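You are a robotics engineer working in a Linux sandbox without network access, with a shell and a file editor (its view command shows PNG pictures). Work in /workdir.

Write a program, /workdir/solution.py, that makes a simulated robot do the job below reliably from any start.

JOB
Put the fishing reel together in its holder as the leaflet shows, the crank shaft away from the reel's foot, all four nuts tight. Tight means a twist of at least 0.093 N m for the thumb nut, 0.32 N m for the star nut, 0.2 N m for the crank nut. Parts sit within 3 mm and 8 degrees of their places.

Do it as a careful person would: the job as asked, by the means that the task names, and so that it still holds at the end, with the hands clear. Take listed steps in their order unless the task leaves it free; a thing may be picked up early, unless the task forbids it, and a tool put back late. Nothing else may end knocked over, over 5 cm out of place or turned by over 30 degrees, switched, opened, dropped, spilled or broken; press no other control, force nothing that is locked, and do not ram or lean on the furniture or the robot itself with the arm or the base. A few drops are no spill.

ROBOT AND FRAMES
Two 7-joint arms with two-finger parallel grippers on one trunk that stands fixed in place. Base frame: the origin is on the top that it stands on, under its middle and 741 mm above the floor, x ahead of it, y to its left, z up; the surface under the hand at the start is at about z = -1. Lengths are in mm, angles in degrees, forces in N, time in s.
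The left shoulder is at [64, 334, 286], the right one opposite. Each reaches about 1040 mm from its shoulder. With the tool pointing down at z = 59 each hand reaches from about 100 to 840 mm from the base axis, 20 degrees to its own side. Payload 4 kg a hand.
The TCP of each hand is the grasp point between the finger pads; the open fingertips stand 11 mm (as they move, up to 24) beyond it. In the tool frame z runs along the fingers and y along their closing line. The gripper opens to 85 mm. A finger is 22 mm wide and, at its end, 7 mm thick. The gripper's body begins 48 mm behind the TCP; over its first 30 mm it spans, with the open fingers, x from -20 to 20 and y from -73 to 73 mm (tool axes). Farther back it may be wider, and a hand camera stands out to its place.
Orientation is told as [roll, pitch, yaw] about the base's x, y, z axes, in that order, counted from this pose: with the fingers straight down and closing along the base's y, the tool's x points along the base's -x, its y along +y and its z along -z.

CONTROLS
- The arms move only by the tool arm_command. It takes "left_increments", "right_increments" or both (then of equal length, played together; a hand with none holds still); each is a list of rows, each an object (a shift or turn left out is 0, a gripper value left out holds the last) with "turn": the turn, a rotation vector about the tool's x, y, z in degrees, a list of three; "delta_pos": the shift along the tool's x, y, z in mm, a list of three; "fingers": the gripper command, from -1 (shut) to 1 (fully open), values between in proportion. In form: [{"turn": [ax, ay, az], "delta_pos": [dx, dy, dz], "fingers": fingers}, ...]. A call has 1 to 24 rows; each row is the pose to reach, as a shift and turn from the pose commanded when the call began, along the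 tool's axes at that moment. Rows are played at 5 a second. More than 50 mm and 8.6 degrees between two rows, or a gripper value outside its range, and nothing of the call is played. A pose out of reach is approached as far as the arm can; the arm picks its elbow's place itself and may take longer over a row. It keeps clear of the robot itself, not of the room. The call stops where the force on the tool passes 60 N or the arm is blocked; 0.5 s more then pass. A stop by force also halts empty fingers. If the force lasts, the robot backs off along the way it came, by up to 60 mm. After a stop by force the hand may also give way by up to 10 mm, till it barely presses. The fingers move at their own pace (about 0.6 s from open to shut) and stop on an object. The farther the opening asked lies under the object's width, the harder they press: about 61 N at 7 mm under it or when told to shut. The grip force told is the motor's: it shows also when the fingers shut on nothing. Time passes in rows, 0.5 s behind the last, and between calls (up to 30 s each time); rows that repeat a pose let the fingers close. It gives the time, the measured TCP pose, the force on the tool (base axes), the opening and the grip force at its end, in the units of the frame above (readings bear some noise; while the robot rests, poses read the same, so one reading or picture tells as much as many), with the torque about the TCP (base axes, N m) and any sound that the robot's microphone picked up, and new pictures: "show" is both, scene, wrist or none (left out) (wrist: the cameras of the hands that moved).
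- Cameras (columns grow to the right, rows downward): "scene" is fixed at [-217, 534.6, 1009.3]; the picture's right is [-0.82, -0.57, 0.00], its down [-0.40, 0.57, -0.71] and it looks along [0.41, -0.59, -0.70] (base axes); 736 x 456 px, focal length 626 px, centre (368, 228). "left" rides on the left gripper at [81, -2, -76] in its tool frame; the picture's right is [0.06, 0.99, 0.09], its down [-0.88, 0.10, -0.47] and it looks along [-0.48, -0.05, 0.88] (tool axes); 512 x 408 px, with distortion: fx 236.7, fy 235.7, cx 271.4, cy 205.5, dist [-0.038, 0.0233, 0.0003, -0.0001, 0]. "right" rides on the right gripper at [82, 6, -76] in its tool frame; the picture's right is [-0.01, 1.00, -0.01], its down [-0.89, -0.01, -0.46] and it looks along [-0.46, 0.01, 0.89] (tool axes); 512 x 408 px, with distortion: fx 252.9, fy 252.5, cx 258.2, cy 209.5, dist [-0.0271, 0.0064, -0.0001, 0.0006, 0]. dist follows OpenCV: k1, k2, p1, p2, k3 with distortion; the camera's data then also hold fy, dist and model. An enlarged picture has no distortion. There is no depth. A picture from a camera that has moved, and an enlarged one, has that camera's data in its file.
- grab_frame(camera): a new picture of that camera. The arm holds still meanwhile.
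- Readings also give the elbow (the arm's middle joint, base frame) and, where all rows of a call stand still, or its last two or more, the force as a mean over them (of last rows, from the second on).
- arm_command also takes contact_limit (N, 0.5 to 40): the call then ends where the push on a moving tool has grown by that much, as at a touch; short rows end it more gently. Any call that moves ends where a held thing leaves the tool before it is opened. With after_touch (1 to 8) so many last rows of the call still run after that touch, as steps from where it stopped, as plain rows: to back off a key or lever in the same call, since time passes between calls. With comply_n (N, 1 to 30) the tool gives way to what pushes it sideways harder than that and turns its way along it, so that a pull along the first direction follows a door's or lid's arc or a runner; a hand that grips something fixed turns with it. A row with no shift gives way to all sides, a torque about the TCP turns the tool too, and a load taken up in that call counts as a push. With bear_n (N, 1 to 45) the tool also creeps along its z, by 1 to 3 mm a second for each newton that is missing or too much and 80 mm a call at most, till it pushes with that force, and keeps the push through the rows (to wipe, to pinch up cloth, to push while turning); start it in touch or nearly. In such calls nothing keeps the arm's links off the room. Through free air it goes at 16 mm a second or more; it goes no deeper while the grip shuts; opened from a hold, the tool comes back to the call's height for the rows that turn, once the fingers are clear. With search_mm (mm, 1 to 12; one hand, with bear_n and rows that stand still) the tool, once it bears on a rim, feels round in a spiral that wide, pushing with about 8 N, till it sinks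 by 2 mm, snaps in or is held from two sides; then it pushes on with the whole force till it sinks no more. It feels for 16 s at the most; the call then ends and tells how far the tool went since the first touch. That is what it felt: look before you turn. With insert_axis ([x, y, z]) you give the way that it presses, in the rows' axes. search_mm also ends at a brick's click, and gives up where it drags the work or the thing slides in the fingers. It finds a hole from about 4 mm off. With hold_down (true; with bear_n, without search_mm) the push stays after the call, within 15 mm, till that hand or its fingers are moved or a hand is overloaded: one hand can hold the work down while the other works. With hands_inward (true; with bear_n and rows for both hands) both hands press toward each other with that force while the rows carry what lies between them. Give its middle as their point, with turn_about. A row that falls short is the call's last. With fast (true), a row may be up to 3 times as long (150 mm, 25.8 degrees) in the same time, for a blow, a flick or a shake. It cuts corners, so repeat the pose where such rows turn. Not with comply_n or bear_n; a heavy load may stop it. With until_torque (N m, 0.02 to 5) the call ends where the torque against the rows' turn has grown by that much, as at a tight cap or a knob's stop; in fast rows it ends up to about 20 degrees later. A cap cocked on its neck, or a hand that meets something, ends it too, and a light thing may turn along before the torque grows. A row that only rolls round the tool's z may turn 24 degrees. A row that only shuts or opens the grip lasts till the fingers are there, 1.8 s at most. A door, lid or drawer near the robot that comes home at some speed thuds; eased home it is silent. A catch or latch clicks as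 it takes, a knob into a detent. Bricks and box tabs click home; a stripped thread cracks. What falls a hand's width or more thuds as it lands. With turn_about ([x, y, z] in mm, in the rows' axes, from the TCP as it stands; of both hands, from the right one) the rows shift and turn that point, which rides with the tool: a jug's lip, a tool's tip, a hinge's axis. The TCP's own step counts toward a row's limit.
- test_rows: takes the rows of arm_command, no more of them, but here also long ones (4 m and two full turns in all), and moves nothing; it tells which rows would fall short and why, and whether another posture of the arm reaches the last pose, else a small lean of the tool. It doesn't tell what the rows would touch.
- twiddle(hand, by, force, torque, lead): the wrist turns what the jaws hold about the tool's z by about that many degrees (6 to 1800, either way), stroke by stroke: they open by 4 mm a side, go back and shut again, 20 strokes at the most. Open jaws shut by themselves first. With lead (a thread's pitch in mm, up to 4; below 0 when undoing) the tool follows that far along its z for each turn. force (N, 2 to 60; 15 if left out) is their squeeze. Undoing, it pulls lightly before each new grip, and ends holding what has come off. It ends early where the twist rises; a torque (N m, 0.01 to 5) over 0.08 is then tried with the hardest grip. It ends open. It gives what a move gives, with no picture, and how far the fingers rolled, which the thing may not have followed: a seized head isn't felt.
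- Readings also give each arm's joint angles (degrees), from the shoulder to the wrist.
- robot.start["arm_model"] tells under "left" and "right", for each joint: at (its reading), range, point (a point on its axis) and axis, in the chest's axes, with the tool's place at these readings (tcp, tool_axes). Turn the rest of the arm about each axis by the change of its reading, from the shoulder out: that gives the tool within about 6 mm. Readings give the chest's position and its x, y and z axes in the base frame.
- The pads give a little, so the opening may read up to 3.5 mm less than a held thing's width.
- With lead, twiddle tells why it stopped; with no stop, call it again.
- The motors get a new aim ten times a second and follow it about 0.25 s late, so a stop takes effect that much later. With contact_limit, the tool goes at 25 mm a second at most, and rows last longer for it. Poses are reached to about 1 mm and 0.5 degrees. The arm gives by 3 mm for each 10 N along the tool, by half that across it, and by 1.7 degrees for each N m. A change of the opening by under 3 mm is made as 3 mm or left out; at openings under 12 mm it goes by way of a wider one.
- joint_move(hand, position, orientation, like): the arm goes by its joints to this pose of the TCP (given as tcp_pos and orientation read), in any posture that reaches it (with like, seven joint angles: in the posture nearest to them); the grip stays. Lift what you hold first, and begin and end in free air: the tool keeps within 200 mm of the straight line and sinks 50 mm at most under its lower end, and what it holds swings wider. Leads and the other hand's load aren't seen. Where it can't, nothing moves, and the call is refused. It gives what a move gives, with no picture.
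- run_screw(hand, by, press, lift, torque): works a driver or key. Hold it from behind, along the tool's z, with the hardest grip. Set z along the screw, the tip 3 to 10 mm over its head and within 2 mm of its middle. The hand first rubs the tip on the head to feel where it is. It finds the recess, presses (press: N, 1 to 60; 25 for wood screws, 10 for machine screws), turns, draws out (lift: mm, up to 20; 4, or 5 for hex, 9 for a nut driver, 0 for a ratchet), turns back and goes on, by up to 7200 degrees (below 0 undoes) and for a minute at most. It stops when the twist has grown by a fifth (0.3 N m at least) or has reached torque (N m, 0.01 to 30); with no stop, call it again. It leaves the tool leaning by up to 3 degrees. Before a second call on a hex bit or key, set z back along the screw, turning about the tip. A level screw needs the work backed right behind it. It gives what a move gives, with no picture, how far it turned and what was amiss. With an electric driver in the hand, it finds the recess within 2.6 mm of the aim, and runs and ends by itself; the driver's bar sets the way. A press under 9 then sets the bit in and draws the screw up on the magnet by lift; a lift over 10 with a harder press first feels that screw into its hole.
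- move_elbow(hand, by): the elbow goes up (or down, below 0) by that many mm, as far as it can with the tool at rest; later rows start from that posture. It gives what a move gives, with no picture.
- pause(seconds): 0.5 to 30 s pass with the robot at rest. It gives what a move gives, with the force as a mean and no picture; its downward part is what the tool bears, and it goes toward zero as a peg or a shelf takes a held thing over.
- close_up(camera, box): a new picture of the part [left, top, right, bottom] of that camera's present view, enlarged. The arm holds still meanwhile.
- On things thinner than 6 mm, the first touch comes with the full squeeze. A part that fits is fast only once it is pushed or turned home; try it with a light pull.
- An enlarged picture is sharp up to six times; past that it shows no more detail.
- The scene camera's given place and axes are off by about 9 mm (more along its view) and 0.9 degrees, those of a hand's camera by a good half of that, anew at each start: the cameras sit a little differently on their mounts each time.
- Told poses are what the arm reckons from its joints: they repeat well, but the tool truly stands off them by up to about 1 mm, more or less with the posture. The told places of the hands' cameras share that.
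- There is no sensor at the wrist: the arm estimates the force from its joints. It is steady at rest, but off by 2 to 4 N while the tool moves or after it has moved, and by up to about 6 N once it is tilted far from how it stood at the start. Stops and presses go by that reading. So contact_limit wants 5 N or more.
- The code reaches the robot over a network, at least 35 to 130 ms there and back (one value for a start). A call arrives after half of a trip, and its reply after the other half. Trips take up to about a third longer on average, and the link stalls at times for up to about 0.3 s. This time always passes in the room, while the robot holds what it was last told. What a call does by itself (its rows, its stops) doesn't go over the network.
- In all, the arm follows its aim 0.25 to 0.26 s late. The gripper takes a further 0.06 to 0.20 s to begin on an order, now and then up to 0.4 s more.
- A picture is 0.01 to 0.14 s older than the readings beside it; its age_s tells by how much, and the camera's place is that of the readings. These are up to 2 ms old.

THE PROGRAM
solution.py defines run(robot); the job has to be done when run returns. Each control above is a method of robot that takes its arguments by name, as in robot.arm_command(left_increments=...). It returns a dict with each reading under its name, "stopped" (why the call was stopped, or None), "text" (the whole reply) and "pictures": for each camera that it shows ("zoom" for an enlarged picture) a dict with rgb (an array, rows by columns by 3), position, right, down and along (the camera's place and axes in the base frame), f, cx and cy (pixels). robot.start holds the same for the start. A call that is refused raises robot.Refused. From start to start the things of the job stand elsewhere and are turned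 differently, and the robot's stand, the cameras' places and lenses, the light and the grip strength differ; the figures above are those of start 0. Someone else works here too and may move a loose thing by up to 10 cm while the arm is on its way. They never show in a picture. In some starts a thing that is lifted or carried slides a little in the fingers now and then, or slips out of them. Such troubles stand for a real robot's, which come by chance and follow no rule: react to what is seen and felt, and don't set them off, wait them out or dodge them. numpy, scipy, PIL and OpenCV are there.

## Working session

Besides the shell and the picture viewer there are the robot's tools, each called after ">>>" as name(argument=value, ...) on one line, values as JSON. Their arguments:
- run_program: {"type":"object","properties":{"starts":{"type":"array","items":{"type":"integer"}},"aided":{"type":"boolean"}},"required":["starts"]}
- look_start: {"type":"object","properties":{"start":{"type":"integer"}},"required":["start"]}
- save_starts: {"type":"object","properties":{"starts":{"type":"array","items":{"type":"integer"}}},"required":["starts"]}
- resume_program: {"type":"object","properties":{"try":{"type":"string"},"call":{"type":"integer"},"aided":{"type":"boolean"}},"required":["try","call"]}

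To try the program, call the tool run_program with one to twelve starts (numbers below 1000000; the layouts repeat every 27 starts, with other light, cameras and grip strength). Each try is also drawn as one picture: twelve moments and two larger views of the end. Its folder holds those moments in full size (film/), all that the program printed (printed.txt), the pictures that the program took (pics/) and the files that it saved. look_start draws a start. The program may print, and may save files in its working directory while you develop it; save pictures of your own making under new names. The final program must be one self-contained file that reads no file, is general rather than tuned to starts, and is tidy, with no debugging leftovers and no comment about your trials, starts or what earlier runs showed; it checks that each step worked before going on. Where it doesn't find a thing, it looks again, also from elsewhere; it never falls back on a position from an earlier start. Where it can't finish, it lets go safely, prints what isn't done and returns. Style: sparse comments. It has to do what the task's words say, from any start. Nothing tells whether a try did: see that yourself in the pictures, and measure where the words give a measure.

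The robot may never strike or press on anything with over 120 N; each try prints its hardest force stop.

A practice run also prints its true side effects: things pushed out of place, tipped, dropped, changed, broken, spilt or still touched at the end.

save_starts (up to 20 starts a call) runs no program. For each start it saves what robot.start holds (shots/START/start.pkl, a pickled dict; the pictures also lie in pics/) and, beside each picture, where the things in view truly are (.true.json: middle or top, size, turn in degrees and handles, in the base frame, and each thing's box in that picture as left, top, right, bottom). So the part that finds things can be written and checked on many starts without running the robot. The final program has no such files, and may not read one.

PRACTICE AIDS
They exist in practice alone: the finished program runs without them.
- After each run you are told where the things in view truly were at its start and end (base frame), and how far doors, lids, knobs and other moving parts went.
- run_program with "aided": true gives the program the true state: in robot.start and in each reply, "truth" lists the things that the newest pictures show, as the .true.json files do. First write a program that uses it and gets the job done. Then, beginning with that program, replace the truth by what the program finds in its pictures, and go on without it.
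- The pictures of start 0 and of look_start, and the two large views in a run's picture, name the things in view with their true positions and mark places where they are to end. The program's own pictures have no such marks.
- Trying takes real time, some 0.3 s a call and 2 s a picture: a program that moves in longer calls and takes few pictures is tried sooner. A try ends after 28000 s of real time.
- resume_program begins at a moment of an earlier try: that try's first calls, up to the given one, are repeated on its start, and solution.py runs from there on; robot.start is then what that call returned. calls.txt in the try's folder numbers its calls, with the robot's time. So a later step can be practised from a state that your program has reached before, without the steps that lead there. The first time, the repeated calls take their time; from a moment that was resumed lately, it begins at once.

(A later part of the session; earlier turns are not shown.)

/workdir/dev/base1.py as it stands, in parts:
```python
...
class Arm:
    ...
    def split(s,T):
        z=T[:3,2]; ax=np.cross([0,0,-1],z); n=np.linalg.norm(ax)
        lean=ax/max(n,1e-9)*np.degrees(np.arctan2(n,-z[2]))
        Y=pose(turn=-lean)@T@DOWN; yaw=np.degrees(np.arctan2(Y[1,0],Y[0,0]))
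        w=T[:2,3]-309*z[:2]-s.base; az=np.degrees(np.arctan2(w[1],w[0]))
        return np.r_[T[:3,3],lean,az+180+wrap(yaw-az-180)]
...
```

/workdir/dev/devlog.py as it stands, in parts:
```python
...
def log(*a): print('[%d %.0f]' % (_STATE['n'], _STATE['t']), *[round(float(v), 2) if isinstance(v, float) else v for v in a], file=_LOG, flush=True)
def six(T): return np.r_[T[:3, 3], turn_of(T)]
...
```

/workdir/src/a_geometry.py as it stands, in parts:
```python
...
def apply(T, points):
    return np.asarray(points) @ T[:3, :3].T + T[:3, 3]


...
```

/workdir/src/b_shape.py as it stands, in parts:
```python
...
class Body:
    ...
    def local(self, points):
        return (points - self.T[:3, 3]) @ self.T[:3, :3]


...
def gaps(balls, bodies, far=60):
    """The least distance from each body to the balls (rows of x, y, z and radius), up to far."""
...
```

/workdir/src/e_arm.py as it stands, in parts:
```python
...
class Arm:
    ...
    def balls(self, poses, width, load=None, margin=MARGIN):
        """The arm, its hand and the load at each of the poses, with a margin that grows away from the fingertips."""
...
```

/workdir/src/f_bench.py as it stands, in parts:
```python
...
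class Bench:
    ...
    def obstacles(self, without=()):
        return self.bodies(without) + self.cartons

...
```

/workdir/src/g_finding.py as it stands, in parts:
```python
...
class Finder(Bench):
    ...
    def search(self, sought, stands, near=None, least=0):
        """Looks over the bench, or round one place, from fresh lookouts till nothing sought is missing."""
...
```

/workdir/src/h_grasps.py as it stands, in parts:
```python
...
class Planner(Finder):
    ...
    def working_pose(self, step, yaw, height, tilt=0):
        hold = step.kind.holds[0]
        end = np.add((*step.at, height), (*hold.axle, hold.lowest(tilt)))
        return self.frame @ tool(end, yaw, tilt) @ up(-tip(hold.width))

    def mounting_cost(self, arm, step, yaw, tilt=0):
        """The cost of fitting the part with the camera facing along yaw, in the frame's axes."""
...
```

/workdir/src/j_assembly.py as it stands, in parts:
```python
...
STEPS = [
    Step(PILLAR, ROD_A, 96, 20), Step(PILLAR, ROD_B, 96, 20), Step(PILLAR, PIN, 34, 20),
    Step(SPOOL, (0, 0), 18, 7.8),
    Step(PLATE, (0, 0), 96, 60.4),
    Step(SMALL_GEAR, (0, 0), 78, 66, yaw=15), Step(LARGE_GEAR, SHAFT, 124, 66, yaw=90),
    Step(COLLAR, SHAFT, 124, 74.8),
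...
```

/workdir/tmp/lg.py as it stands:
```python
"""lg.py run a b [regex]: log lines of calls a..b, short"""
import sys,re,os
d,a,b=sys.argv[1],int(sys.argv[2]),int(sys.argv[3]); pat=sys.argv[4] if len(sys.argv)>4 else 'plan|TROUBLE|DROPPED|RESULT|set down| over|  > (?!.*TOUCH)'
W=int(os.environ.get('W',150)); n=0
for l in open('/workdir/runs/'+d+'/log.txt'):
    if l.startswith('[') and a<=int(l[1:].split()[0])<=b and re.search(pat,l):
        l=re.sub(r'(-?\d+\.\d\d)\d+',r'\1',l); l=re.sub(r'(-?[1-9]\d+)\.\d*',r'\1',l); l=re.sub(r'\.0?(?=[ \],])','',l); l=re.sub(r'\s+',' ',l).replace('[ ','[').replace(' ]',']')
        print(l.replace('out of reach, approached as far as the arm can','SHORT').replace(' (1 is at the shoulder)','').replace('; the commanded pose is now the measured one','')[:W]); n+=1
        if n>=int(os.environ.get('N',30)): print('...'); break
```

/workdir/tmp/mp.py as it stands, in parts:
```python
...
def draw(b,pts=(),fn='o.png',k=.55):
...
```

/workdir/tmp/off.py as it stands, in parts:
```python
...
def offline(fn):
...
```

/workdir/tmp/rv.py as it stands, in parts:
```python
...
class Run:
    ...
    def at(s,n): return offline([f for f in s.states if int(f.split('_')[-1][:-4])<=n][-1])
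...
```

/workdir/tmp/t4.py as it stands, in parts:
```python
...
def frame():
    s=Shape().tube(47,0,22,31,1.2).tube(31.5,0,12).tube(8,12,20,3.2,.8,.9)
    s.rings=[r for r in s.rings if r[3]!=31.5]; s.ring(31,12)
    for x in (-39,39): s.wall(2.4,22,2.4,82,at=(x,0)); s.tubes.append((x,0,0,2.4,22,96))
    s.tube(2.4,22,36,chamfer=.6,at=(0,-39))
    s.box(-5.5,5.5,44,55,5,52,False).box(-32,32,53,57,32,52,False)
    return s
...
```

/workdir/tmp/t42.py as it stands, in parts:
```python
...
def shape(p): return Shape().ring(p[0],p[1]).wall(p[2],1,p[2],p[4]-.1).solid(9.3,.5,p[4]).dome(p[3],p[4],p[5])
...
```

>>> run_program(starts=[75,76,79,80,139,86,136,70], aided=true)

```text
start 75: the program ran to its end; ended at 1832 s after 1251 calls; force stops 0; side effects: none; picture: runs/030_start75/film.png
truly, at the start (base frame, mm): spacer pillar middle [543.0, 92.0, 20.0], turned 44.0 degrees; spacer pillar middle [498.0, 106.0, 20.0], turned 89.0 degrees; spacer pillar middle [485.0, 422.0, 34.0], turned 76.0 degrees; line spool middle [363.0, 393.0, 35.0], turned 148.0 degrees; bridge plate middle [163.0, 136.0, 32.0], turned 124.0 degrees; small gear middle [572.0, 160.0, 6.0], turned -59.0 degrees; large gear middle [308.0, -42.0, 4.0], turned 83.0 degrees; drag collar middle [443.0, -135.0, 9.0], turned 100.0 degrees; gear cover middle [251.0, -175.0, 13.0], turned 60.0 degrees; double crank middle [429.0, -41.0, 15.0], turned 102.0 degrees; thumb nut middle [309.0, 480.0, 7.0], turned 40.0 degrees; thumb nut middle [91.0, 112.0, 7.0], turned -90.0 degrees; star nut middle [361.0, -1.0, 6.0], turned 45.0 degrees; crank nut middle [394.0, 283.0, 8.0], turned -43.0 degrees; reel frame middle [358.0, 150.0, 64.0], turned -66.0 degrees; spool block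 middle [510.0, 404.0, 13.0], turned -82.0 degrees
truly, at the end (base frame, mm): spacer pillar middle [314.0, 136.0, 56.0], turned 14.0 degrees; spacer pillar middle [362.0, 108.0, 56.0], turned 74.0 degrees; spacer pillar middle [341.0, 184.0, 56.0], turned 31.0 degrees; line spool middle [351.0, 146.0, 59.0], turned 58.0 degrees; bridge plate middle [352.0, 146.0, 108.0], turned -74.0 degrees; small gear middle [351.0, 146.0, 88.0], turned 140.0 degrees; large gear middle [328.0, 140.0, 86.0], turned 49.0 degrees; drag collar middle [328.0, 140.0, 100.0], turned 18.0 degrees; gear cover middle [351.0, 146.0, 95.0], turned -75.0 degrees; double crank middle [329.0, 140.0, 137.0], turned 106.0 degrees; thumb nut middle [362.0, 108.0, 106.0], turned -111.0 degrees; thumb nut middle [341.0, 183.0, 107.0], turned -57.0 degrees; star nut middle [329.0, 140.0, 116.0], turned -149.0 degrees; crank nut middle [329.0, 140.0, 138.0], turned 55.0 degrees
Trying anew: the right arm was held up on its way.
Trying anew: the thumb nut has moved.

start 76: the program ran to its end; ended at 1260 s after 762 calls; force stops 0; side effects: none; picture: runs/030_start76/film.png
truly, at the start (base frame, mm): spacer pillar middle [361.0, -48.0, 18.0], turned -120.0 degrees; spacer pillar middle [279.0, 150.0, 18.0], turned 81.0 degrees; spacer pillar middle [228.0, -148.0, 18.0], turned 81.0 degrees; line spool middle [256.0, 195.0, 33.0], turned 41.0 degrees; bridge plate middle [519.0, -147.0, 30.0], turned -95.0 degrees; small gear middle [490.0, -396.0, 4.0], turned 156.0 degrees; large gear middle [314.0, 58.0, 3.0], turned 55.0 degrees; drag collar middle [211.0, -381.0, 8.0], turned -58.0 degrees; gear cover middle [316.0, -535.0, 12.0], turned -43.0 degrees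; double crank middle [226.0, -224.0, 14.0], turned 179.0 degrees; thumb nut middle [252.0, -301.0, 5.0], turned 50.0 degrees; thumb nut middle [286.0, 20.0, 5.0], turned 35.0 degrees; star nut middle [460.0, -283.0, 4.0], turned -144.0 degrees; crank nut middle [529.0, -290.0, 7.0], turned 10.0 degrees; reel frame middle [377.0, -177.0, 62.0], turned -92.0 degrees; spool block middle [508.0, 29.0, 11.0], turned -72.0 degrees
truly, at the end (base frame, mm): spacer pillar middle [340.0, -40.0, 4.0], turned -81.0 degrees; spacer pillar middle [304.0, 14.0, 4.0], turned 150.0 degrees; spacer pillar middle [375.0, -139.0, 54.0], turned 110.0 degrees; line spool middle [256.0, 195.0, 33.0], turned 41.0 degrees; bridge plate middle [519.0, -147.0, 30.0], turned -95.0 degrees; small gear middle [490.0, -396.0, 4.0], turned 156.0 degrees; large gear middle [314.0, 58.0, 3.0], turned 55.0 degrees; drag collar middle [211.0, -381.0, 8.0], turned -58.0 degrees; gear cover middle [316.0, -535.0, 12.0], turned -43.0 degrees; double crank middle [226.0, -224.0, 14.0], turned 179.0 degrees; thumb nut middle [252.0, -301.0, 5.0], turned 50.0 degrees; thumb nut middle [286.0, 20.0, 5.0], turned 35.0 degrees; star nut middle [460.0, -283.0, 4.0], turned -144.0 degrees; crank nut middle [529.0, -290.0, 7.0], turned 10.0 degrees
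Trying anew: the left arm was held up on its way.
Trying anew: the left arm was held up on its way.
Trying anew: the left arm was held up on its way.
Trying anew: the right arm was held up on its way.
Stopped: the left arm was held up on its way. Not fitted: pillar, pillar, spool, bridge plate, small gear, large gear, drag collar, gear cover, thumb nut, thumb nut, star nut, crank, crank nut.

start 79: the program ran to its end; ended at 1480 s after 1075 calls; force stops 0; side effects: none; picture: runs/030_start79/film.png
truly, at the start (base frame, mm): spacer pillar middle [280.0, -202.0, 15.0], turned 164.0 degrees; spacer pillar middle [487.0, -72.0, 15.0], turned -46.0 degrees; spacer pillar middle [365.0, 100.0, 27.0], turned -90.0 degrees; line spool middle [178.0, 40.0, 30.0], turned 173.0 degrees; bridge plate middle [97.0, -144.0, 27.0], turned -132.0 degrees; small gear middle [366.0, 98.0, 1.0], turned -38.0 degrees; large gear middle [398.0, 46.0, -1.0], turned -71.0 degrees; drag collar middle [459.0, -168.0, 4.0], turned 19.0 degrees; gear cover middle [479.0, -367.0, 8.0], turned 133.0 degrees; double crank middle [562.0, -109.0, 10.0], turned 135.0 degrees; thumb nut middle [379.0, -300.0, 2.0], turned 167.0 degrees; thumb nut middle [306.0, -226.0, 2.0], turned -62.0 degrees; star nut middle [316.0, 147.0, 1.0], turned -128.0 degrees; crank nut middle [565.0, -311.0, 3.0], turned 174.0 degrees; leaflet middle [520.0, 157.0, 127.0], turned -50.0 degrees; reel frame middle [322.0, -96.0, 59.0], turned -49.0 degrees
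truly, at the end (base frame, mm): spacer pillar middle [285.0, -122.0, 51.0], turned 155.0 degrees; spacer pillar middle [293.0, -66.0, 51.0], turned -84.0 degrees; spacer pillar middle [340.0, -129.0, 51.0], turned -113.0 degrees; line spool middle [316.0, -98.0, 54.0], turned -167.0 degrees; bridge plate middle [316.0, -98.0, 103.0], turned -53.0 degrees; large gear middle [297.0, -113.0, 81.0], turned -104.0 degrees; drag collar middle [297.0, -112.0, 95.0], turned 40.0 degrees; gear cover middle [316.0, -98.0, 90.0], turned -53.0 degrees; double crank middle [298.0, -113.0, 132.0], turned -55.0 degrees; thumb nut middle [340.0, -129.0, 101.0], turned -177.0 degrees; thumb nut middle [293.0, -67.0, 102.0], turned 44.0 degrees; star nut middle [297.0, -113.0, 110.0], turned -54.0 degrees; crank nut middle [297.0, -113.0, 133.0], turned -68.0 degrees; float carton middle [269.0, 444.0, 45.0], turned -48.0 degrees

start 80: the program ran to its end; ended at 1563 s after 1086 calls; force stops 0; side effects: none; picture: runs/030_start80/film.png
truly, at the start (base frame, mm): spacer pillar middle [502.0, 106.0, 13.0], turned -1.0 degrees; spacer pillar middle [450.0, -203.0, 13.0], turned -106.0 degrees; spacer pillar middle [229.0, -176.0, 13.0], turned -42.0 degrees; line spool middle [234.0, 198.0, 28.0], turned -123.0 degrees; bridge plate middle [472.0, -105.0, 25.0], turned -156.0 degrees; small gear middle [331.0, 71.0, -1.0], turned -38.0 degrees; large gear middle [333.0, -302.0, -3.0], turned -129.0 degrees; drag collar middle [275.0, -41.0, 2.0], turned -106.0 degrees; gear cover middle [251.0, -407.0, 6.0], turned 95.0 degrees; double crank middle [206.0, -270.0, 8.0], turned -84.0 degrees; thumb nut middle [416.0, -397.0, 0.0], turned -81.0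 degrees; thumb nut middle [454.0, -247.0, 0.0], turned 85.0 degrees; star nut middle [166.0, -159.0, -1.0], turned 88.0 degrees; crank nut middle [431.0, -342.0, 1.0], turned 89.0 degrees; leaflet middle [675.0, -209.0, 126.0], turned -84.0 degrees; spool block middle [427.0, 59.0, 6.0], turned -59.0 degrees
truly, at the end (base frame, mm): spacer pillar middle [342.0, -124.0, 49.0], turned -1.0 degrees; spacer pillar middle [304.0, -164.0, 49.0], turned 165.0 degrees; spacer pillar middle [343.0, -203.0, 49.0], turned -103.0 degrees; line spool middle [342.0, -164.0, 52.0], turned -108.0 degrees; bridge plate middle [342.0, -163.0, 101.0], turned -90.0 degrees; small gear middle [342.0, -164.0, 81.0], turned -85.0 degrees; large gear middle [318.0, -163.0, 79.0], turned -66.0 degrees; drag collar middle [318.0, -164.0, 93.0], turned -2.0 degrees; gear cover middle [343.0, -163.0, 88.0], turned -90.0 degrees; double crank middle [318.0, -164.0, 130.0], turned -92.0 degrees; thumb nut middle [343.0, -203.0, 100.0], turned 37.0 degrees; thumb nut middle [342.0, -125.0, 100.0], turned -145.0 degrees; star nut middle [318.0, -163.0, 109.0], turned -155.0 degrees; crank nut middle [318.0, -163.0, 131.0], turned -158.0 degrees

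start 139: the program ran to its end; ended at 2407 s after 1578 calls; force stops 0; side effects: none; picture: runs/030_start139/film.png
truly, at the start (base frame, mm): spacer pillar middle [418.0, -200.0, -3.0], turned -93.0 degrees; spacer pillar middle [184.0, -247.0, 11.0], turned -176.0 degrees; spacer pillar middle [317.0, -305.0, 11.0], turned -21.0 degrees; line spool middle [471.0, -244.0, 26.0], turned 24.0 degrees; bridge plate middle [136.0, 53.0, 23.0], turned 88.0 degrees; small gear middle [226.0, 9.0, -3.0], turned -68.0 degrees; large gear middle [394.0, -395.0, -4.0], turned 75.0 degrees; drag collar middle [384.0, -480.0, 1.0], turned 1.0 degrees; gear cover middle [267.0, -526.0, 5.0], turned -96.0 degrees; double crank middle [444.0, -556.0, 7.0], turned -79.0 degrees; thumb nut middle [233.0, -55.0, -2.0], turned -90.0 degrees; thumb nut middle [145.0, -326.0, -2.0], turned 160.0 degrees; star nut middle [347.0, -363.0, -3.0], turned -31.0 degrees; crank nut middle [355.0, -121.0, 0.0], turned -95.0 degrees; fishing line carton middle [610.0, -702.0, 141.0], turned -12.0 degrees; spool block middle [410.0, -22.0, 4.0], turned -72.0 degrees
truly, at the end (base frame, mm): spacer pillar middle [283.0, -191.0, 47.0], turned -143.0 degrees; spacer pillar middle [290.0, -246.0, 47.0], turned 15.0 degrees; line spool middle [313.0, -215.0, 50.0], turned 61.0 degrees; bridge plate middle [314.0, -215.0, 99.0], turned -128.0 degrees; small gear middle [313.0, -216.0, 79.0], turned 177.0 degrees; large gear middle [295.0, -201.0, 78.0], turned 82.0 degrees; drag collar middle [295.0, -200.0, 92.0], turned -8.0 degrees; gear cover middle [313.0, -214.0, 87.0], turned -128.0 degrees; double crank middle [296.0, -201.0, 129.0], turned 53.0 degrees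; thumb nut middle [338.0, -185.0, 98.0], turned 78.0 degrees; thumb nut middle [289.0, -246.0, 98.0], turned 0.0 degrees; star nut middle [295.0, -200.0, 107.0], turned -51.0 degrees; crank nut middle [295.0, -200.0, 130.0], turned -63.0 degrees
Trying anew: the left arm was held up on its way.
Trying anew: the left arm was held up on its way.
Trying anew: the right arm was held up on its way.

start 86: the program ran to its end; ended at 2242 s after 1432 calls; force stops 0; side effects: none; picture: runs/030_start86/film.png
truly, at the start (base frame, mm): spacer pillar middle [496.0, -284.0, 14.0], turned -152.0 degrees; spacer pillar middle [480.0, -12.0, 0.0], turned -138.0 degrees; spacer pillar middle [319.0, -120.0, 14.0], turned 53.0 degrees; line spool middle [426.0, -290.0, 29.0], turned 93.0 degrees; bridge plate middle [196.0, 74.0, 26.0], turned 96.0 degrees; small gear middle [423.0, -168.0, 0.0], turned 8.0 degrees; large gear middle [456.0, 18.0, -2.0], turned -49.0 degrees; drag collar middle [224.0, -36.0, 3.0], turned 4.0 degrees; gear cover middle [167.0, -539.0, 7.0], turned 51.0 degrees; double crank middle [292.0, -388.0, 9.0], turned -18.0 degrees; thumb nut middle [174.0, -224.0, 1.0], turned -34.0 degrees; thumb nut middle [447.0, -400.0, 1.0], turned -94.0 degrees; star nut middle [257.0, -449.0, 0.0], turned -154.0 degrees; crank nut middle [359.0, -444.0, 2.0], turned -128.0 degrees; fishing line carton middle [639.0, -693.0, 144.0], turned 163.0 degrees; leaflet middle [624.0, -193.0, 126.0], turned -84.0 degrees
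truly, at the end (base frame, mm): spacer pillar middle [284.0, -284.0, 50.0], turned -107.0 degrees; spacer pillar middle [245.0, -245.0, 50.0], turned 76.0 degrees; spacer pillar middle [284.0, -206.0, 50.0], turned 38.0 degrees; line spool middle [284.0, -245.0, 53.0], turned -176.0 degrees; bridge plate middle [284.0, -245.0, 102.0], turned -90.0 degrees; small gear middle [283.0, -245.0, 82.0], turned 36.0 degrees; large gear middle [260.0, -245.0, 80.0], turned -4.0 degrees; drag collar middle [260.0, -245.0, 94.0], turned 64.0 degrees; gear cover middle [284.0, -244.0, 89.0], turned -90.0 degrees; double crank middle [260.0, -245.0, 131.0], turned -90.0 degrees; thumb nut middle [284.0, -284.0, 100.0], turned 112.0 degrees; thumb nut middle [283.0, -206.0, 101.0], turned 17.0 degrees; star nut middle [260.0, -245.0, 110.0], turned 12.0 degrees; crank nut middle [260.0, -245.0, 132.0], turned -64.0 degrees

start 136: the program ran to its end; ended at 2056 s after 1369 calls; force stops 0; side effects: none; picture: runs/030_start136/film.png
truly, at the start (base frame, mm): spacer pillar middle [359.0, 39.0, 17.0], turned 14.0 degrees; spacer pillar middle [507.0, -66.0, 17.0], turned 1.0 degrees; spacer pillar middle [465.0, -66.0, 17.0], turned 77.0 degrees; line spool middle [162.0, -124.0, 30.0], turned 64.0 degrees; bridge plate middle [49.0, -182.0, 29.0], turned 40.0 degrees; small gear middle [233.0, -208.0, 3.0], turned 59.0 degrees; large gear middle [303.0, 94.0, 2.0], turned 142.0 degrees; drag collar middle [493.0, -140.0, 7.0], turned -22.0 degrees; gear cover middle [562.0, -345.0, 11.0], turned -115.0 degrees; double crank middle [411.0, -192.0, 13.0], turned -63.0 degrees; thumb nut middle [142.0, 78.0, 4.0], turned 138.0 degrees; thumb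 nut middle [374.0, 7.0, 4.0], turned -64.0 degrees; star nut middle [272.0, -373.0, 3.0], turned -18.0 degrees; crank nut middle [553.0, -136.0, 6.0], turned -25.0 degrees; leaflet middle [535.0, 164.0, 130.0], turned -43.0 degrees; reel frame middle [299.0, -76.0, 61.0], turned -46.0 degrees
truly, at the end (base frame, mm): spacer pillar middle [265.0, -104.0, 53.0], turned 57.0 degrees; spacer pillar middle [268.0, -49.0, 53.0], turned 42.0 degrees; spacer pillar middle [320.0, -107.0, 53.0], turned 44.0 degrees; line spool middle [294.0, -79.0, 56.0], turned 76.0 degrees; bridge plate middle [294.0, -78.0, 105.0], turned -48.0 degrees; drag collar middle [276.0, -95.0, 97.0], turned -10.0 degrees; gear cover middle [294.0, -78.0, 92.0], turned -48.0 degrees; double crank middle [277.0, -95.0, 134.0], turned -48.0 degrees; thumb nut middle [268.0, -49.0, 104.0], turned -166.0 degrees; thumb nut middle [320.0, -108.0, 104.0], turned -54.0 degrees; star nut middle [276.0, -94.0, 113.0], turned -49.0 degrees; crank nut middle [276.0, -95.0, 135.0], turned 106.0 degrees; float carton middle [235.0, 450.0, 82.0], turned -38.0 degrees; leaflet middle [535.0, 164.0, 130.0], turned -43.0 degrees
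Trying anew: the left arm was held up on its way.
Trying anew: the left arm was held up on its way.
Trying anew: the left arm was held up on its way.
Trying anew: the large gear has moved.
Trying anew: the right arm was held up on its way.

start 70: the program ran to its end; ended at 2832 s after 2258 calls; force stops 0; side effects: none; picture: runs/030_start70/film.png
truly, at the start (base frame, mm): spacer pillar middle [431.0, -34.0, 11.0], turned 148.0 degrees; spacer pillar middle [465.0, -197.0, 11.0], turned -141.0 degrees; spacer pillar middle [256.0, -447.0, 11.0], turned -77.0 degrees; line spool middle [366.0, -48.0, 30.0], turned -89.0 degrees; bridge plate middle [221.0, -19.0, 23.0], turned -114.0 degrees; small gear middle [180.0, -368.0, -3.0], turned -58.0 degrees; large gear middle [489.0, -213.0, -5.0], turned -139.0 degrees; drag collar middle [173.0, -209.0, 0.0], turned 62.0 degrees; gear cover middle [466.0, -321.0, 4.0], turned -65.0 degrees; double crank middle [459.0, -542.0, 6.0], turned -88.0 degrees; thumb nut middle [244.0, -420.0, -2.0], turned 44.0 degrees; thumb nut middle [328.0, -184.0, -2.0], turned -81.0 degrees; star nut middle [145.0, -534.0, -3.0], turned 75.0 degrees; crank nut middle [334.0, -488.0, -1.0], turned 152.0 degrees; spool block middle [367.0, -83.0, 4.0], turned -89.0 degrees; reel frame middle [323.0, -311.0, 55.0], turned -86.0 degrees
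truly, at the end (base frame, mm): spacer pillar middle [317.0, -271.0, 47.0], turned 74.0 degrees; spacer pillar middle [319.0, -349.0, 47.0], turned -124.0 degrees; spacer pillar middle [279.0, -311.0, 47.0], turned -15.0 degrees; line spool middle [318.0, -310.0, 50.0], turned -42.0 degrees; bridge plate middle [319.0, -310.0, 99.0], turned -89.0 degrees; large gear middle [295.0, -310.0, 77.0], turned 159.0 degrees; drag collar middle [295.0, -310.0, 91.0], turned 123.0 degrees; gear cover middle [318.0, -310.0, 86.0], turned -88.0 degrees; double crank middle [295.0, -310.0, 128.0], turned 90.0 degrees; thumb nut middle [319.0, -349.0, 97.0], turned -63.0 degrees; thumb nut middle [317.0, -271.0, 98.0], turned -94.0 degrees; star nut middle [295.0, -311.0, 106.0], turned 71.0 degrees; crank nut middle [696.0, -529.0, -1.0], turned 86.0 degrees
Trying anew: the right arm was held up on its way.
Trying anew: the right arm was held up on its way.
Trying anew: the right arm was held up on its way.
Trying anew: no crank nut was found.
Trying anew: no crank nut was found.
Stopped: no crank nut was found. Not fitted: crank nut.
```

```bash
cd /workdir/tmp; for s in 75 76 79 80 139 86 136 70; do python3 st.py 030_start$s | cut -c1-420; done; W=190 N=40 python3 lg.py 030_start76 200 800 'plan|TROUBLE|gripped|  > (?!.*TOUCH)|SLID'
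```

```text
030_start75 7 drag collar@459 243s: R0 slip !on_its_way^^^^^ study(.27>.07 108x)^^ study(.62>.55 0=0) R0
10 thumb nut@818 299s: L0>0 !nut_has_moved^ study(.5>.54 0=0) L0>0 L0
13 crank nut@1136 201s: study(.44>.5 0=0) L0
030_start76 1 pillar@244 944s: L0>0 L0>0 L0>0 slip !on_its_way^ study(.64>.62 0=0) L1>0 L0>0 L0>0 L0>0 slip !on_its_way^ study(.59>.56 90=90) R0>0 L0>0 L0>0 L0>0 slip !on_its_way^ study(.58>.58 90=90) R90>0 R0>0 slip !on_its_way^ study(.56>.54 89=90) L90>0 slip !on_its_way^^ study(.53>.48 89=90)
030_start79 5 small gear@419 98s:^ study(.57>.61 0=0) R0
030_start80 
030_start139 0 pillar@231 119s: study(.54>.59 90=90) L0
2 pillar@345 200s: L90>90c28^ study(.49>.54 90=90) L90>0 L0
9 thumb nut@735 263s: L0 slip !on_its_way^ study(.65>.59 0=0) L0
10 thumb nut@888 281s: L0>0 slip !on_its_way^ study(.63>.6 0=180) L0
13 crank nut@1237 517s: R0>0 R0 slip !on_its_way^^^^^ study(.26> 0x)^^ study(.46>.45 89=90) R90>0 R0
030_start86 0 pillar@255 113s: study(.61>.59 89=90) L0
030_start136 2 pillar@280 112s: L0 slip !on_its_way^ study(.67>.63 0=0) L0
3 spool@360 327s: study(.61>.58 21=22) L22>0^ study(.63>.61 0=0) L0 slip !on_its_way^ study(.58>.61 21=21) L22 slip !on_its_way^ study(.6>.59 21=22) L21
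6 large gear@649 138s: R0 !gear_has_moved^ study(.62>.61 0=0) R0
8 gear cover@771 98s: R0 slip !on_its_way^ study(.7>.61 0=0) R0
9 thumb nut@855 189s: study(.43>.49 0=0) R0
030_start70 11 star nut@934 323s: R0>0 slip !on_its_way^ study(.54>.6 0=0) R0>0 L0
13 crank nut@1176 1079s: R0>0 slip !on_its_way^ study(.47>.49 89=90) R90>0 R0 slip !on_its_way^^^ study(.28> 0x)^^^^^^^^^^^^^^^^^^^^^^^^^^ study(.29>.15 22x) !nut_was_found^^^^^^^^^^^^ study(.38>.21 0x) !nut_was_found^^^^^^^^^^^^ study(.35>.16 21x) !nut_was_found
[201 255] plan left pillar [228 -148 17] slant 0.07 spin 105 tilt 0 later 0 open 26 cost 0.49 
[223 289] gripped 12 0.61 [0.51 -0.09 0.01 -0.14 0.23 -0.02] bias [0.25 -0.01 -0.27 -0.07 -0 0.01] at [0.17 0.31 14] 
[244 316] plan left pillar [360 -48 17] slant 0.05 spin 135 tilt -0.02 later 0 open 26 cost 2.62 relay 
[255 340] gripped 11 0.7 [0.4 -0.07 -0.01 -0.04 0.25 -0.03] bias [0.23 -0.01 -0.27 -0.02 -0.12 0] at [0.61 0.23 14] 
[265 360] plan left pillar [213 -138 17] slant 0 spin 240 tilt 0 later 0 open 26 cost 2.89 relay 
[277 386] gripped 12 0.67 [0.45 0.32 0.01 -0.05 0.24 -0.01] bias [0.1 -0.01 -0.12 0 -0.03 0] at [0.81 0.24 15] 
[287 407] plan left pillar [393 -17 17] slant 0 spin 15 tilt 0 later 0 open 26 cost 2.48 relay 
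[299 436] gripped 11 0.67 [0.6 0.14 0.03 0.08 0.06 0.01] bias [0.03 -0 -0.03 0 -0.01 0] at [0.59 0.25 14] 
[302 445] > stopped (left hand): the held thing left the tool 
[302 445] TROUBLE the left arm was held up on its way 
[331 485] plan left pillar [237 -128 17] slant 0.57 spin 105 tilt -0.27 later 0 open 26 cost 2.97 relay 
[345 516] gripped 11 0.69 [-0.01 0.25 -0.02 -0.01 0.18 -0.02] bias [0.24 -0.01 -0.27 -0.01 -0.12 0] at [0.04 0.23 14] 
[355 538] plan left pillar [393 -17 17] slant 0 spin 240 tilt 0 later 0 open 26 cost 2.6 relay 
[367 567] gripped 12 0.65 [0.05 0.12 -0.02 0.07 0.2 0.01] bias [0.16 -0.01 -0.19 0 -0.07 0] at [0.28 0.27 14] 
[377 587] plan left pillar [213 -98 17] slant 0 spin 345 tilt 0 later 0 open 26 cost 3 relay 
[389 613] gripped 11 0.68 [0.26 -0.12 -0.01 -0.04 0.19 -0.02] bias [0.16 -0.01 -0.18 0.01 -0.06 0] at [0.09 0.24 13] 
[399 634] plan left pillar [393 -18 17] slant 0 spin 120 tilt 0 later 0 open 26 cost 2.59 relay 
[411 664] gripped 12 0.66 [0.43 0.1 -0.01 -0.09 0.23 0.01] bias [0.34 -0.02 -0.39 0 -0.15 0] at [0.46 0.27 13] 
[414 669] > stopped (left hand): the held thing left the tool 
[414 669] TROUBLE the left arm was held up on its way 
[449 708] plan right pillar [279 149 18] slant 0.04 spin 300 tilt 0.04 later 0 open 26 cost 4.48 relay 
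[475 757] gripped 11 0.62 [0.02 0.53 -0.01 0.01 -0.29 -0.04] bias [0.04 0 -0.09 -0.02 -0.29 -0] at [-0.29 0.08 14] 
[485 781] plan left pillar [453 -17 17] slant 0 spin 345 tilt 0 later 0 open 26 cost 3.01 relay 
[512 831] gripped 12 0.66 [0.15 0.33 -0.03 -0.06 0.32 -0] bias [0.34 -0.02 -0.38 0 -0.15 0] at [0.25 0.28 14] 
[522 851] plan left pillar [173 -117 17] slant 0 spin 90 tilt 0 later 0 open 26 cost 3.25 relay 
[534 875] gripped 11 0.67 [0.54 0.44 0.02 0 0.17 -0.02] bias [0.04 -0 -0.04 -0 -0 0] at [0.47 0.22 14] 
[544 897] plan left pillar [453 -18 17] slant 0 spin 225 tilt 0 later 0 open 26 cost 2.61 relay 
[556 924] gripped 12 0.66 [0.53 0.21 0.02 -0.12 0.24 0] bias [0.06 -0 -0.07 0 -0.01 0] at [0.76 0.24 14] 
[559 930] > stopped (left hand): the held thing left the tool 
[559 930] TROUBLE the left arm was held up on its way 
[592 967] plan right pillar [357 -37 3.48] slant 89 spin -90 tilt 56 later 0 open 26 cost 8.61 relay 
[619 1019] gripped 11 0.65 [0.12 0.65 -0.06 0.04 -0.18 0.47] bias [0.69 -0.05 -0.98 0 0.19 0.04] at [6.23 0.13 23] 
[631 1044] plan right pillar [434 -16 17] slant 0 spin 15 tilt 0 later 0 open 26 cost 2.75 relay 
[645 1073] gripped 12 0.58 [0.3 0.06 -0.06 -0.24 0.34 -0.01] bias [0.65 -0.05 -0.76 0.05 -0.25 -0] at [0.24 0.1 14] 
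[648 1081] > stopped (right hand): the held thing left the tool 
[648 1081] TROUBLE the right arm was held up on its way 
[679 1126] plan left pillar [345 -35 3.86] slant 90 spin -89 tilt 57 later 0 open 26 cost 9.53 relay 
[706 1180] gripped 12 0.65 [0.27 0.07 -0.05 -0.12 -0.35 -1.39] bias [0.8 -0.03 -1.07 -0.01 0.17 -0.08] at [6.28 0.32 23] 
[708 1183] > stopped in row 2 (left hand): the held thing left the tool 
[708 1183] TROUBLE the left arm was held up on its way 
...
```

```bash
cd /workdir/tmp; cat mp.py | head -30; python3 - <<'E'
from rv import *
r=Run('030_start76'); b=r.at(244); step=STEPS[1]
print([(t.kind.name,round(t.score,2),apply(inv(b.frame),t.middle).round().tolist()) for t in b.loose if norm(t.middle-b.frame[:3,3])<130])
print('leaflet',six(inv(b.frame)@b.leaflet.T),'reel',[(p.kind.name,six(p.T)) for p in b.reel])
for arm in b.arms:
    print(arm.name,np.array([b.mounting_cost(arm,step,y) for y in range(0,360,30)]))
    P=[b.working_pose(step,0,h) for h in (step.seat,b.reel_top+15)]
    O=b.obstacles(); g=gaps(arm.balls(P,step.opening),O)
    print([(getattr(getattr(o,'kind',0),'name',i),round(x,1)) for i,(o,x) in enumerate(zip(O,g)) if x<30],len(O))
for c in b.cartons: print(apply(inv(b.leaflet.T),apply(c.T,c.shape.skin)).min(0),apply(inv(b.leaflet.T),apply(c.T,c.shape.skin)).max(0))
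E
```

```text
from tw import *
def draw(b,pts=(),fn='o.png',k=.55):
    W=int(1700*k); H=int(1000*k); im=np.full((H,W,3),255,'u1'); P=lambda p:(np.c_[850-np.atleast_2d(p)[:,1],850-np.atleast_2d(p)[:,0]]*k).astype(np.int32)
    for o in b.obstacles():
        if o.shape is not WALL: cv2.polylines(im,[cv2.convexHull(P(apply(o.T,o.shape.skin)))],True,(0,0,0),1)
    for a in b.arms:
        for r in (300,690): cv2.circle(im,tuple(P(a.shoulder)[0].tolist()),int(r*k),(0,160,0),1)
    for y in (-170,-530,-700): cv2.polylines(im,[P(apply(b.leaflet.T,[(-1000,y,0),(1000,y,0)]))],False,(255,0,0),1)
    for p in pts: cv2.circle(im,tuple(P(p)[0].tolist()),2,(0,0,255),-1)
    cv2.imwrite(fn,im); return im
if __name__=='__main__':
    b=offline('../runs/025_start7/state_1013.pkl'); t=b.known(COVER)[0]
    draw(b,[s for c,s in b.open_spots(47,[t])])
[('block', 0.53, [-3.0, 46.0, 35.0])]
leaflet [-29.25 326.49 -15.57   0.08   0.02   0.85] reel [('reel frame', array([0., 0., 0., 0., 0., 0.])), ('pillar', array([-38.88,   0.24,  19.96,   0.09,  -0.06, 120.  ]))]
left [155.92    inf 145.21 117.74 160.49 157.7  154.69 156.62 143.85 117.41 160.48 157.95]
[('block', np.float64(-6.2)), ('reel frame', np.float64(6.7))] 24
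right [154.86 156.99 144.45 118.97    inf 158.58 155.   156.94 143.98 117.34 160.27 157.67]
[('block', np.float64(-6.2)), ('reel frame', np.float64(6.7))] 24
[-730.    -76.01  -20.11] [-266.   196.   304.9]
[ 350.   -108.01  -20.13] [758.   116.   304.88]
```

```bash
cd /workdir/tmp; cat nd.py; python3 - <<'E'
from mp import *
b=offline('../runs/030_start70/state_1176.pkl'); p=np.array([696,-529,0.]); print(b.leaflet.local(p)); draw(b,[p,np.array([334,-488,0.])])
E
W=190 N=22 python3 lg.py 030_start70 1176 1400 'plan|TROUBLE|gripped|  > (?!.*TOUCH)|SLID|set down|TRUE crank nut'
```

```text
import sys,re,glob
for d in sys.argv[1:]:
    g=None; out=[]; picks=0; carry=0; tg=None
    for l in open(d+'/log.txt'):
        if not l.startswith('['): continue
        n,t=map(int,l[1:l.index(']')].split())
        m=re.search(r' plan (\w+) ([a-z ]+) \[.* tilt (\S+)',l)
        if m: kind=m[2]; tilt=float(m[3])
        if ' gripped' in l: tg=t; ng=n; picks+=1
        if 'left the tool' in l: out.append('%s(t%.0f) @%d +%ds/%dc'%(kind,tilt,t,t-tg,n-ng))
    print(d[5:],picks,'picks',t,'s:',' | '.join(out))
[327.5  13.9   9.2]
[1176 1753] plan right crank nut [334 -487 -0.45] slant 0.01 spin 150 tilt -12 later 0 open 34 cost 4.52 relay 
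[1190 1775] gripped 19 0.32 [0.31 -0.27 0.04 0.08 -0.82 -0.02] bias [-0.85 -0.17 1.06 0.19 -0.16 -0.3] at [5.55 0.01 18] 
[1193 1778] TRUE crank nut [334 -488 170] yaw 152 tilt 0 was [] 
[1195 1781] TRUE crank nut [237 -150 200] yaw -148 tilt 1 was [] 
[1196 1785] TRUE crank nut [237 -151 112] yaw -148 tilt 1 was [[237, -150, 200]] 
[1197 1787] TRUE crank nut [280 -182 1] yaw -125 tilt 90 was [] 
[1197 1788] > heard: thud | stopped (right hand): the held thing left the tool 
[1197 1788] TROUBLE the right arm was held up on its way 
[1198 1788] TRUE crank nut [297 -158 1] yaw 57 tilt 90 was [[280, -182, 1]] 
[1232 1835] plan right crank nut [296 -157 1.21] slant 89 spin -89 tilt 56 later 0 open 34 cost 10 relay 
[1256 1877] gripped 19 0.46 [-0.49 -0.04 -0.06 -0.16 -0.33 -1.86] bias [0.1 -0.02 -0.15 0.01 -0.41 0.2] at [-2.91 -0.06 23] 
[1261 1883] TRUE crank nut [304 -210 198] yaw 99 tilt 76 was [[237, -150, 200]] 
[1262 1885] TRUE crank nut [332 -253 198] yaw 117 tilt 50 was [[304, -210, 198]] 
[1263 1887] TRUE crank nut [430 -411 203] yaw 78 tilt 9 was [] 
[1264 1890] TRUE crank nut [438 -470 205] yaw 70 tilt 1 was [[430, -411, 203]] 
[1265 1892] TRUE crank nut [438 -469 115] yaw 70 tilt 1 was [[430, -411, 203], [438, -470, 205]] 
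[1266 1893] TRUE crank nut [438 -470 85] yaw 70 tilt 1 was [[438, -469, 115]] 
[1267 1894] TRUE crank nut [438 -470 25] yaw 70 tilt 1 was [[438, -469, 115], [438, -470, 85]] 
[1271 1901] set down [0.03 -0.36 0.12 0.24 0.13 -0.36] [437 -470 -9.39] 0 
[1272 1901] TRUE crank nut [438 -468 -1] yaw 62 tilt 0 was [[438, -470, 85], [438, -470, 25]] 
[1273 1904] plan right crank nut [437 -470 -0.34] slant 0 spin 165 tilt 0 later 0 open 34 cost 0.73 
[1287 1926] gripped 19 0.36 [0.18 -0.29 0.07 -0.06 -0.48 -0.03] bias [-0.28 0 0.3 -0.17 -0.26 -0.01] at [0.1 -0.13 19] 
...
```

View /workdir/runs/030_start70/film.png

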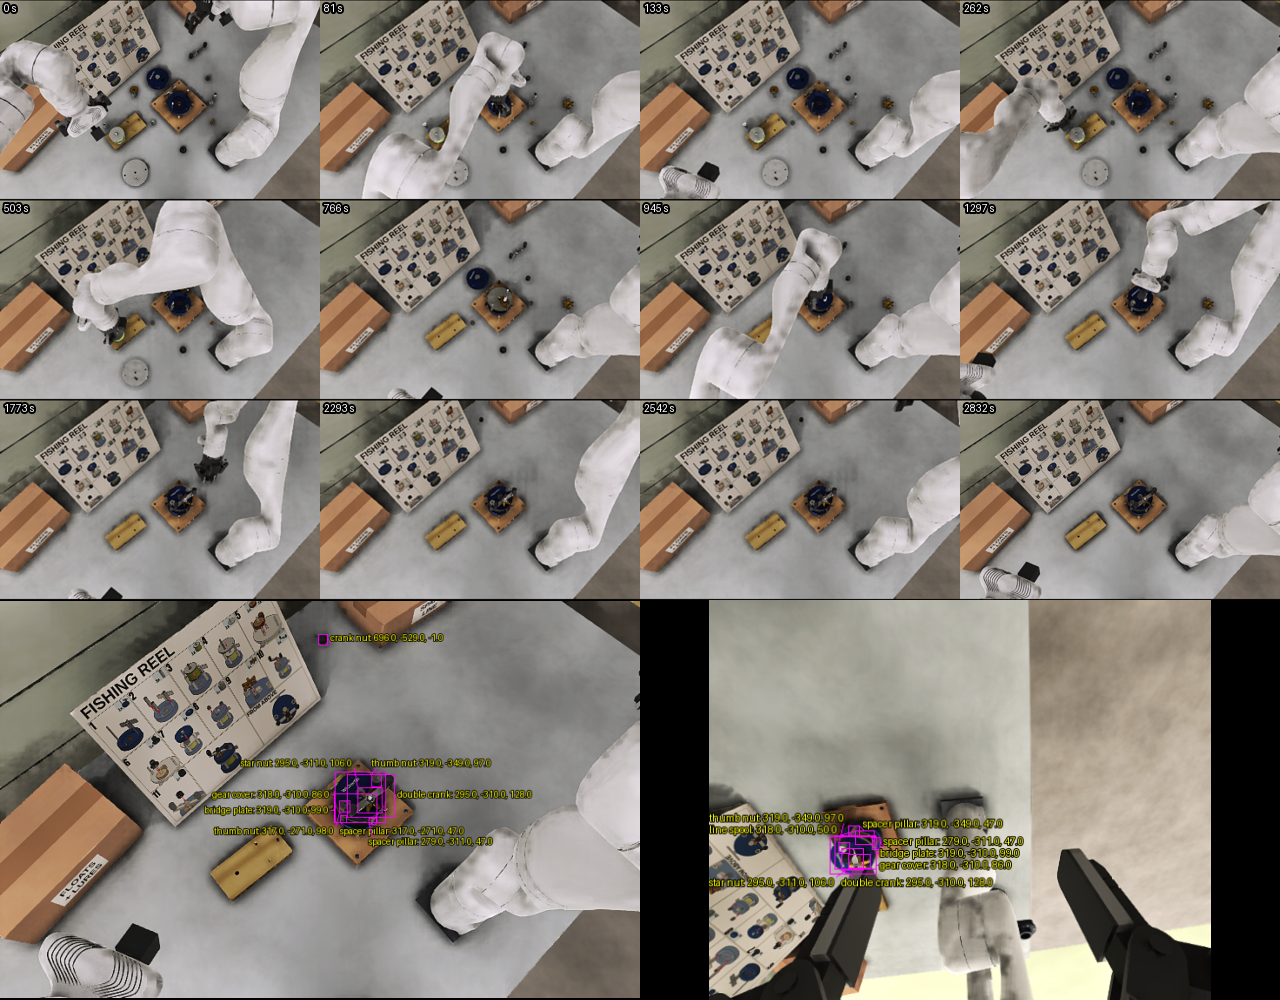

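```bash
cd /workdir/tmp; cat > nd2.py <<'E'
import sys,re,glob,numpy as np
N={'pillar':'spacer pillar','spool':'line spool','crank':'double crank'}
for d in sorted(sum((glob.glob('/workdir/runs/'+p) for p in sys.argv[1:]),[])):
    L=[l for l in open(d+'/log.txt') if l.startswith('[')]; picks=0; drops=0
    for i,l in enumerate(L):
        n,t=map(int,l[1:l.index(']')].split())
        m=re.search(r' plan (\w+) ([a-z ]+) \[([^\]]*)\].* tilt (\S+)',l)
        if m: kind=m[2]; p0=np.array(m[3].split(),float); relay='relay' in l
        if ' gripped' in l: tg=t; ig=i; picks+=1
        if 'left the tool' in l:
            drops+=1; tr=[]
            for l2 in L[ig:]:
                m=re.search(r'TRUE %s \[([^\]]*)\] yaw \S+ tilt (\S+)'%N.get(kind,kind),l2)
                if m: tr.append((int(l2[1:].split()[1][:-1])-t,*(np.array(m[1].split(),float)-p0*[1,1,0]).round().astype(int).tolist(),int(m[2])))
                if ' plan ' in l2: break
            print(d[14:],kind,'R' if relay else '','+%ds'%(t-tg),' '.join('%d:(%d,%d,%d;%d)'%x for x in tr[-5:]))
E
python3 nd2.py "02[5679]*" "030*" | cut -c1-190
```

```text
025_start10 large gear  +3s 0:(-4,-1,4;0)
025_start10 large gear  +1s 
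025_start10 crank R +1s 
025_start10 crank  +4s 
025_start10 crank nut  +6s -2:(-4,-147,9;90)
025_start10 crank nut  +4s -1:(57,-101,9;90) 0:(47,-143,9;90)
025_start10 star nut R +8s -5:(117,-10,85;8)
025_start13 star nut  +3s -2:(-16,-41,0;0)
025_start13 spool R +7s -6:(1,1,98;90) -5:(2,1,179;90) -3:(-25,43,29;14) 0:(-5,40,27;21)
025_start25 gear cover R +8s -5:(164,95,8;0)
025_start25 drag collar  +13s -9:(242,5,85;0) -6:(337,36,84;0) -1:(342,39,4;0)
025_start6 spool R +6s -3:(1,1,188;90) -2:(1,-4,24;90)
025_start6 drag collar  +6s -1:(17,25,6;110)
025_start6 crank nut  +7s -4:(-32,201,4;0)
025_start7 small gear R +14s -9:(14,147,89;7) -6:(-6,316,95;14) -4:(-17,429,98;18) -1:(-58,510,-3;0)
025_start7 gear cover R +2s 0:(6,-4,4;0)
025_start7 gear cover R +5s -2:(88,14,4;0)
025_start7 gear cover R +3s -1:(22,-1,4;0)
025_start8 star nut R +6s -2:(-5,-7,0;180)
025_start8 gear cover  +7s -4:(-84,25,87;0) -2:(-123,32,12;5)
026_start37 small gear R +9s -6:(-1,1,176;90) -3:(-94,211,6;90) 0:(-92,240,6;90)
026_start37 star nut R +4s -1:(-17,0,5;0)
026_start37 crank  +2s 
026_start42 spool  +3s 
026_start42 gear cover  +8s -5:(0,0,172;0) -3:(75,44,12;1)
026_start63 star nut  +2s 
027_start47 crank nut  +4s -1:(132,121,8;38) 0:(142,138,3;0)
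030_start136 pillar  +4s 
030_start136 spool  +3s 0:(-18,4,30;21) 29:(-22,4,30;22)
030_start136 spool  +3s -1:(-1,2,34;1) 0:(26,2,30;21) 24:(30,2,30;22)
030_start136 gear cover  +6s -4:(1,1,172;0) -2:(29,-12,11;0)
030_start139 thumb nut  +7s -4:(0,-1,152;0) -3:(17,-28,-2;0)
030_start139 thumb nut R +27s -18:(-11,361,101;16) -15:(-21,445,101;19) -14:(-47,423,85;23) -4:(74,377,83;8) -2:(161,385,-2;180)
030_start139 crank nut  +11s -7:(-1,0,171;1) -4:(31,80,1;90) 0:(-75,137,1;90) 1:(-101,150,1;90)
030_start70 star nut R +5s -1:(-14,20,-3;2)
030_start70 crank nut R +13s -10:(0,-1,170;0) -7:(-97,337,200;1) -3:(-97,336,112;1) -1:(-54,305,1;90) 0:(-37,329,1;90)
030_start70 crank nut  +6s -3:(0,2,169;0) -2:(245,-57,2;25) 0:(258,-59,-1;0)
030_start75 drag collar  +7s -4:(0,0,164;0) -3:(-34,-147,9;0)
030_start76 pillar R +9s -6:(-156,-110,18;0)
030_start76 pillar R +5s -2:(-36,-21,4;90)
030_start76 pillar R +6s -3:(-152,33,4;90)
030_start76 pillar R +8s -5:(-88,-19,4;90)
030_start76 pillar R +3s -1:(-6,-4,4;90)
```

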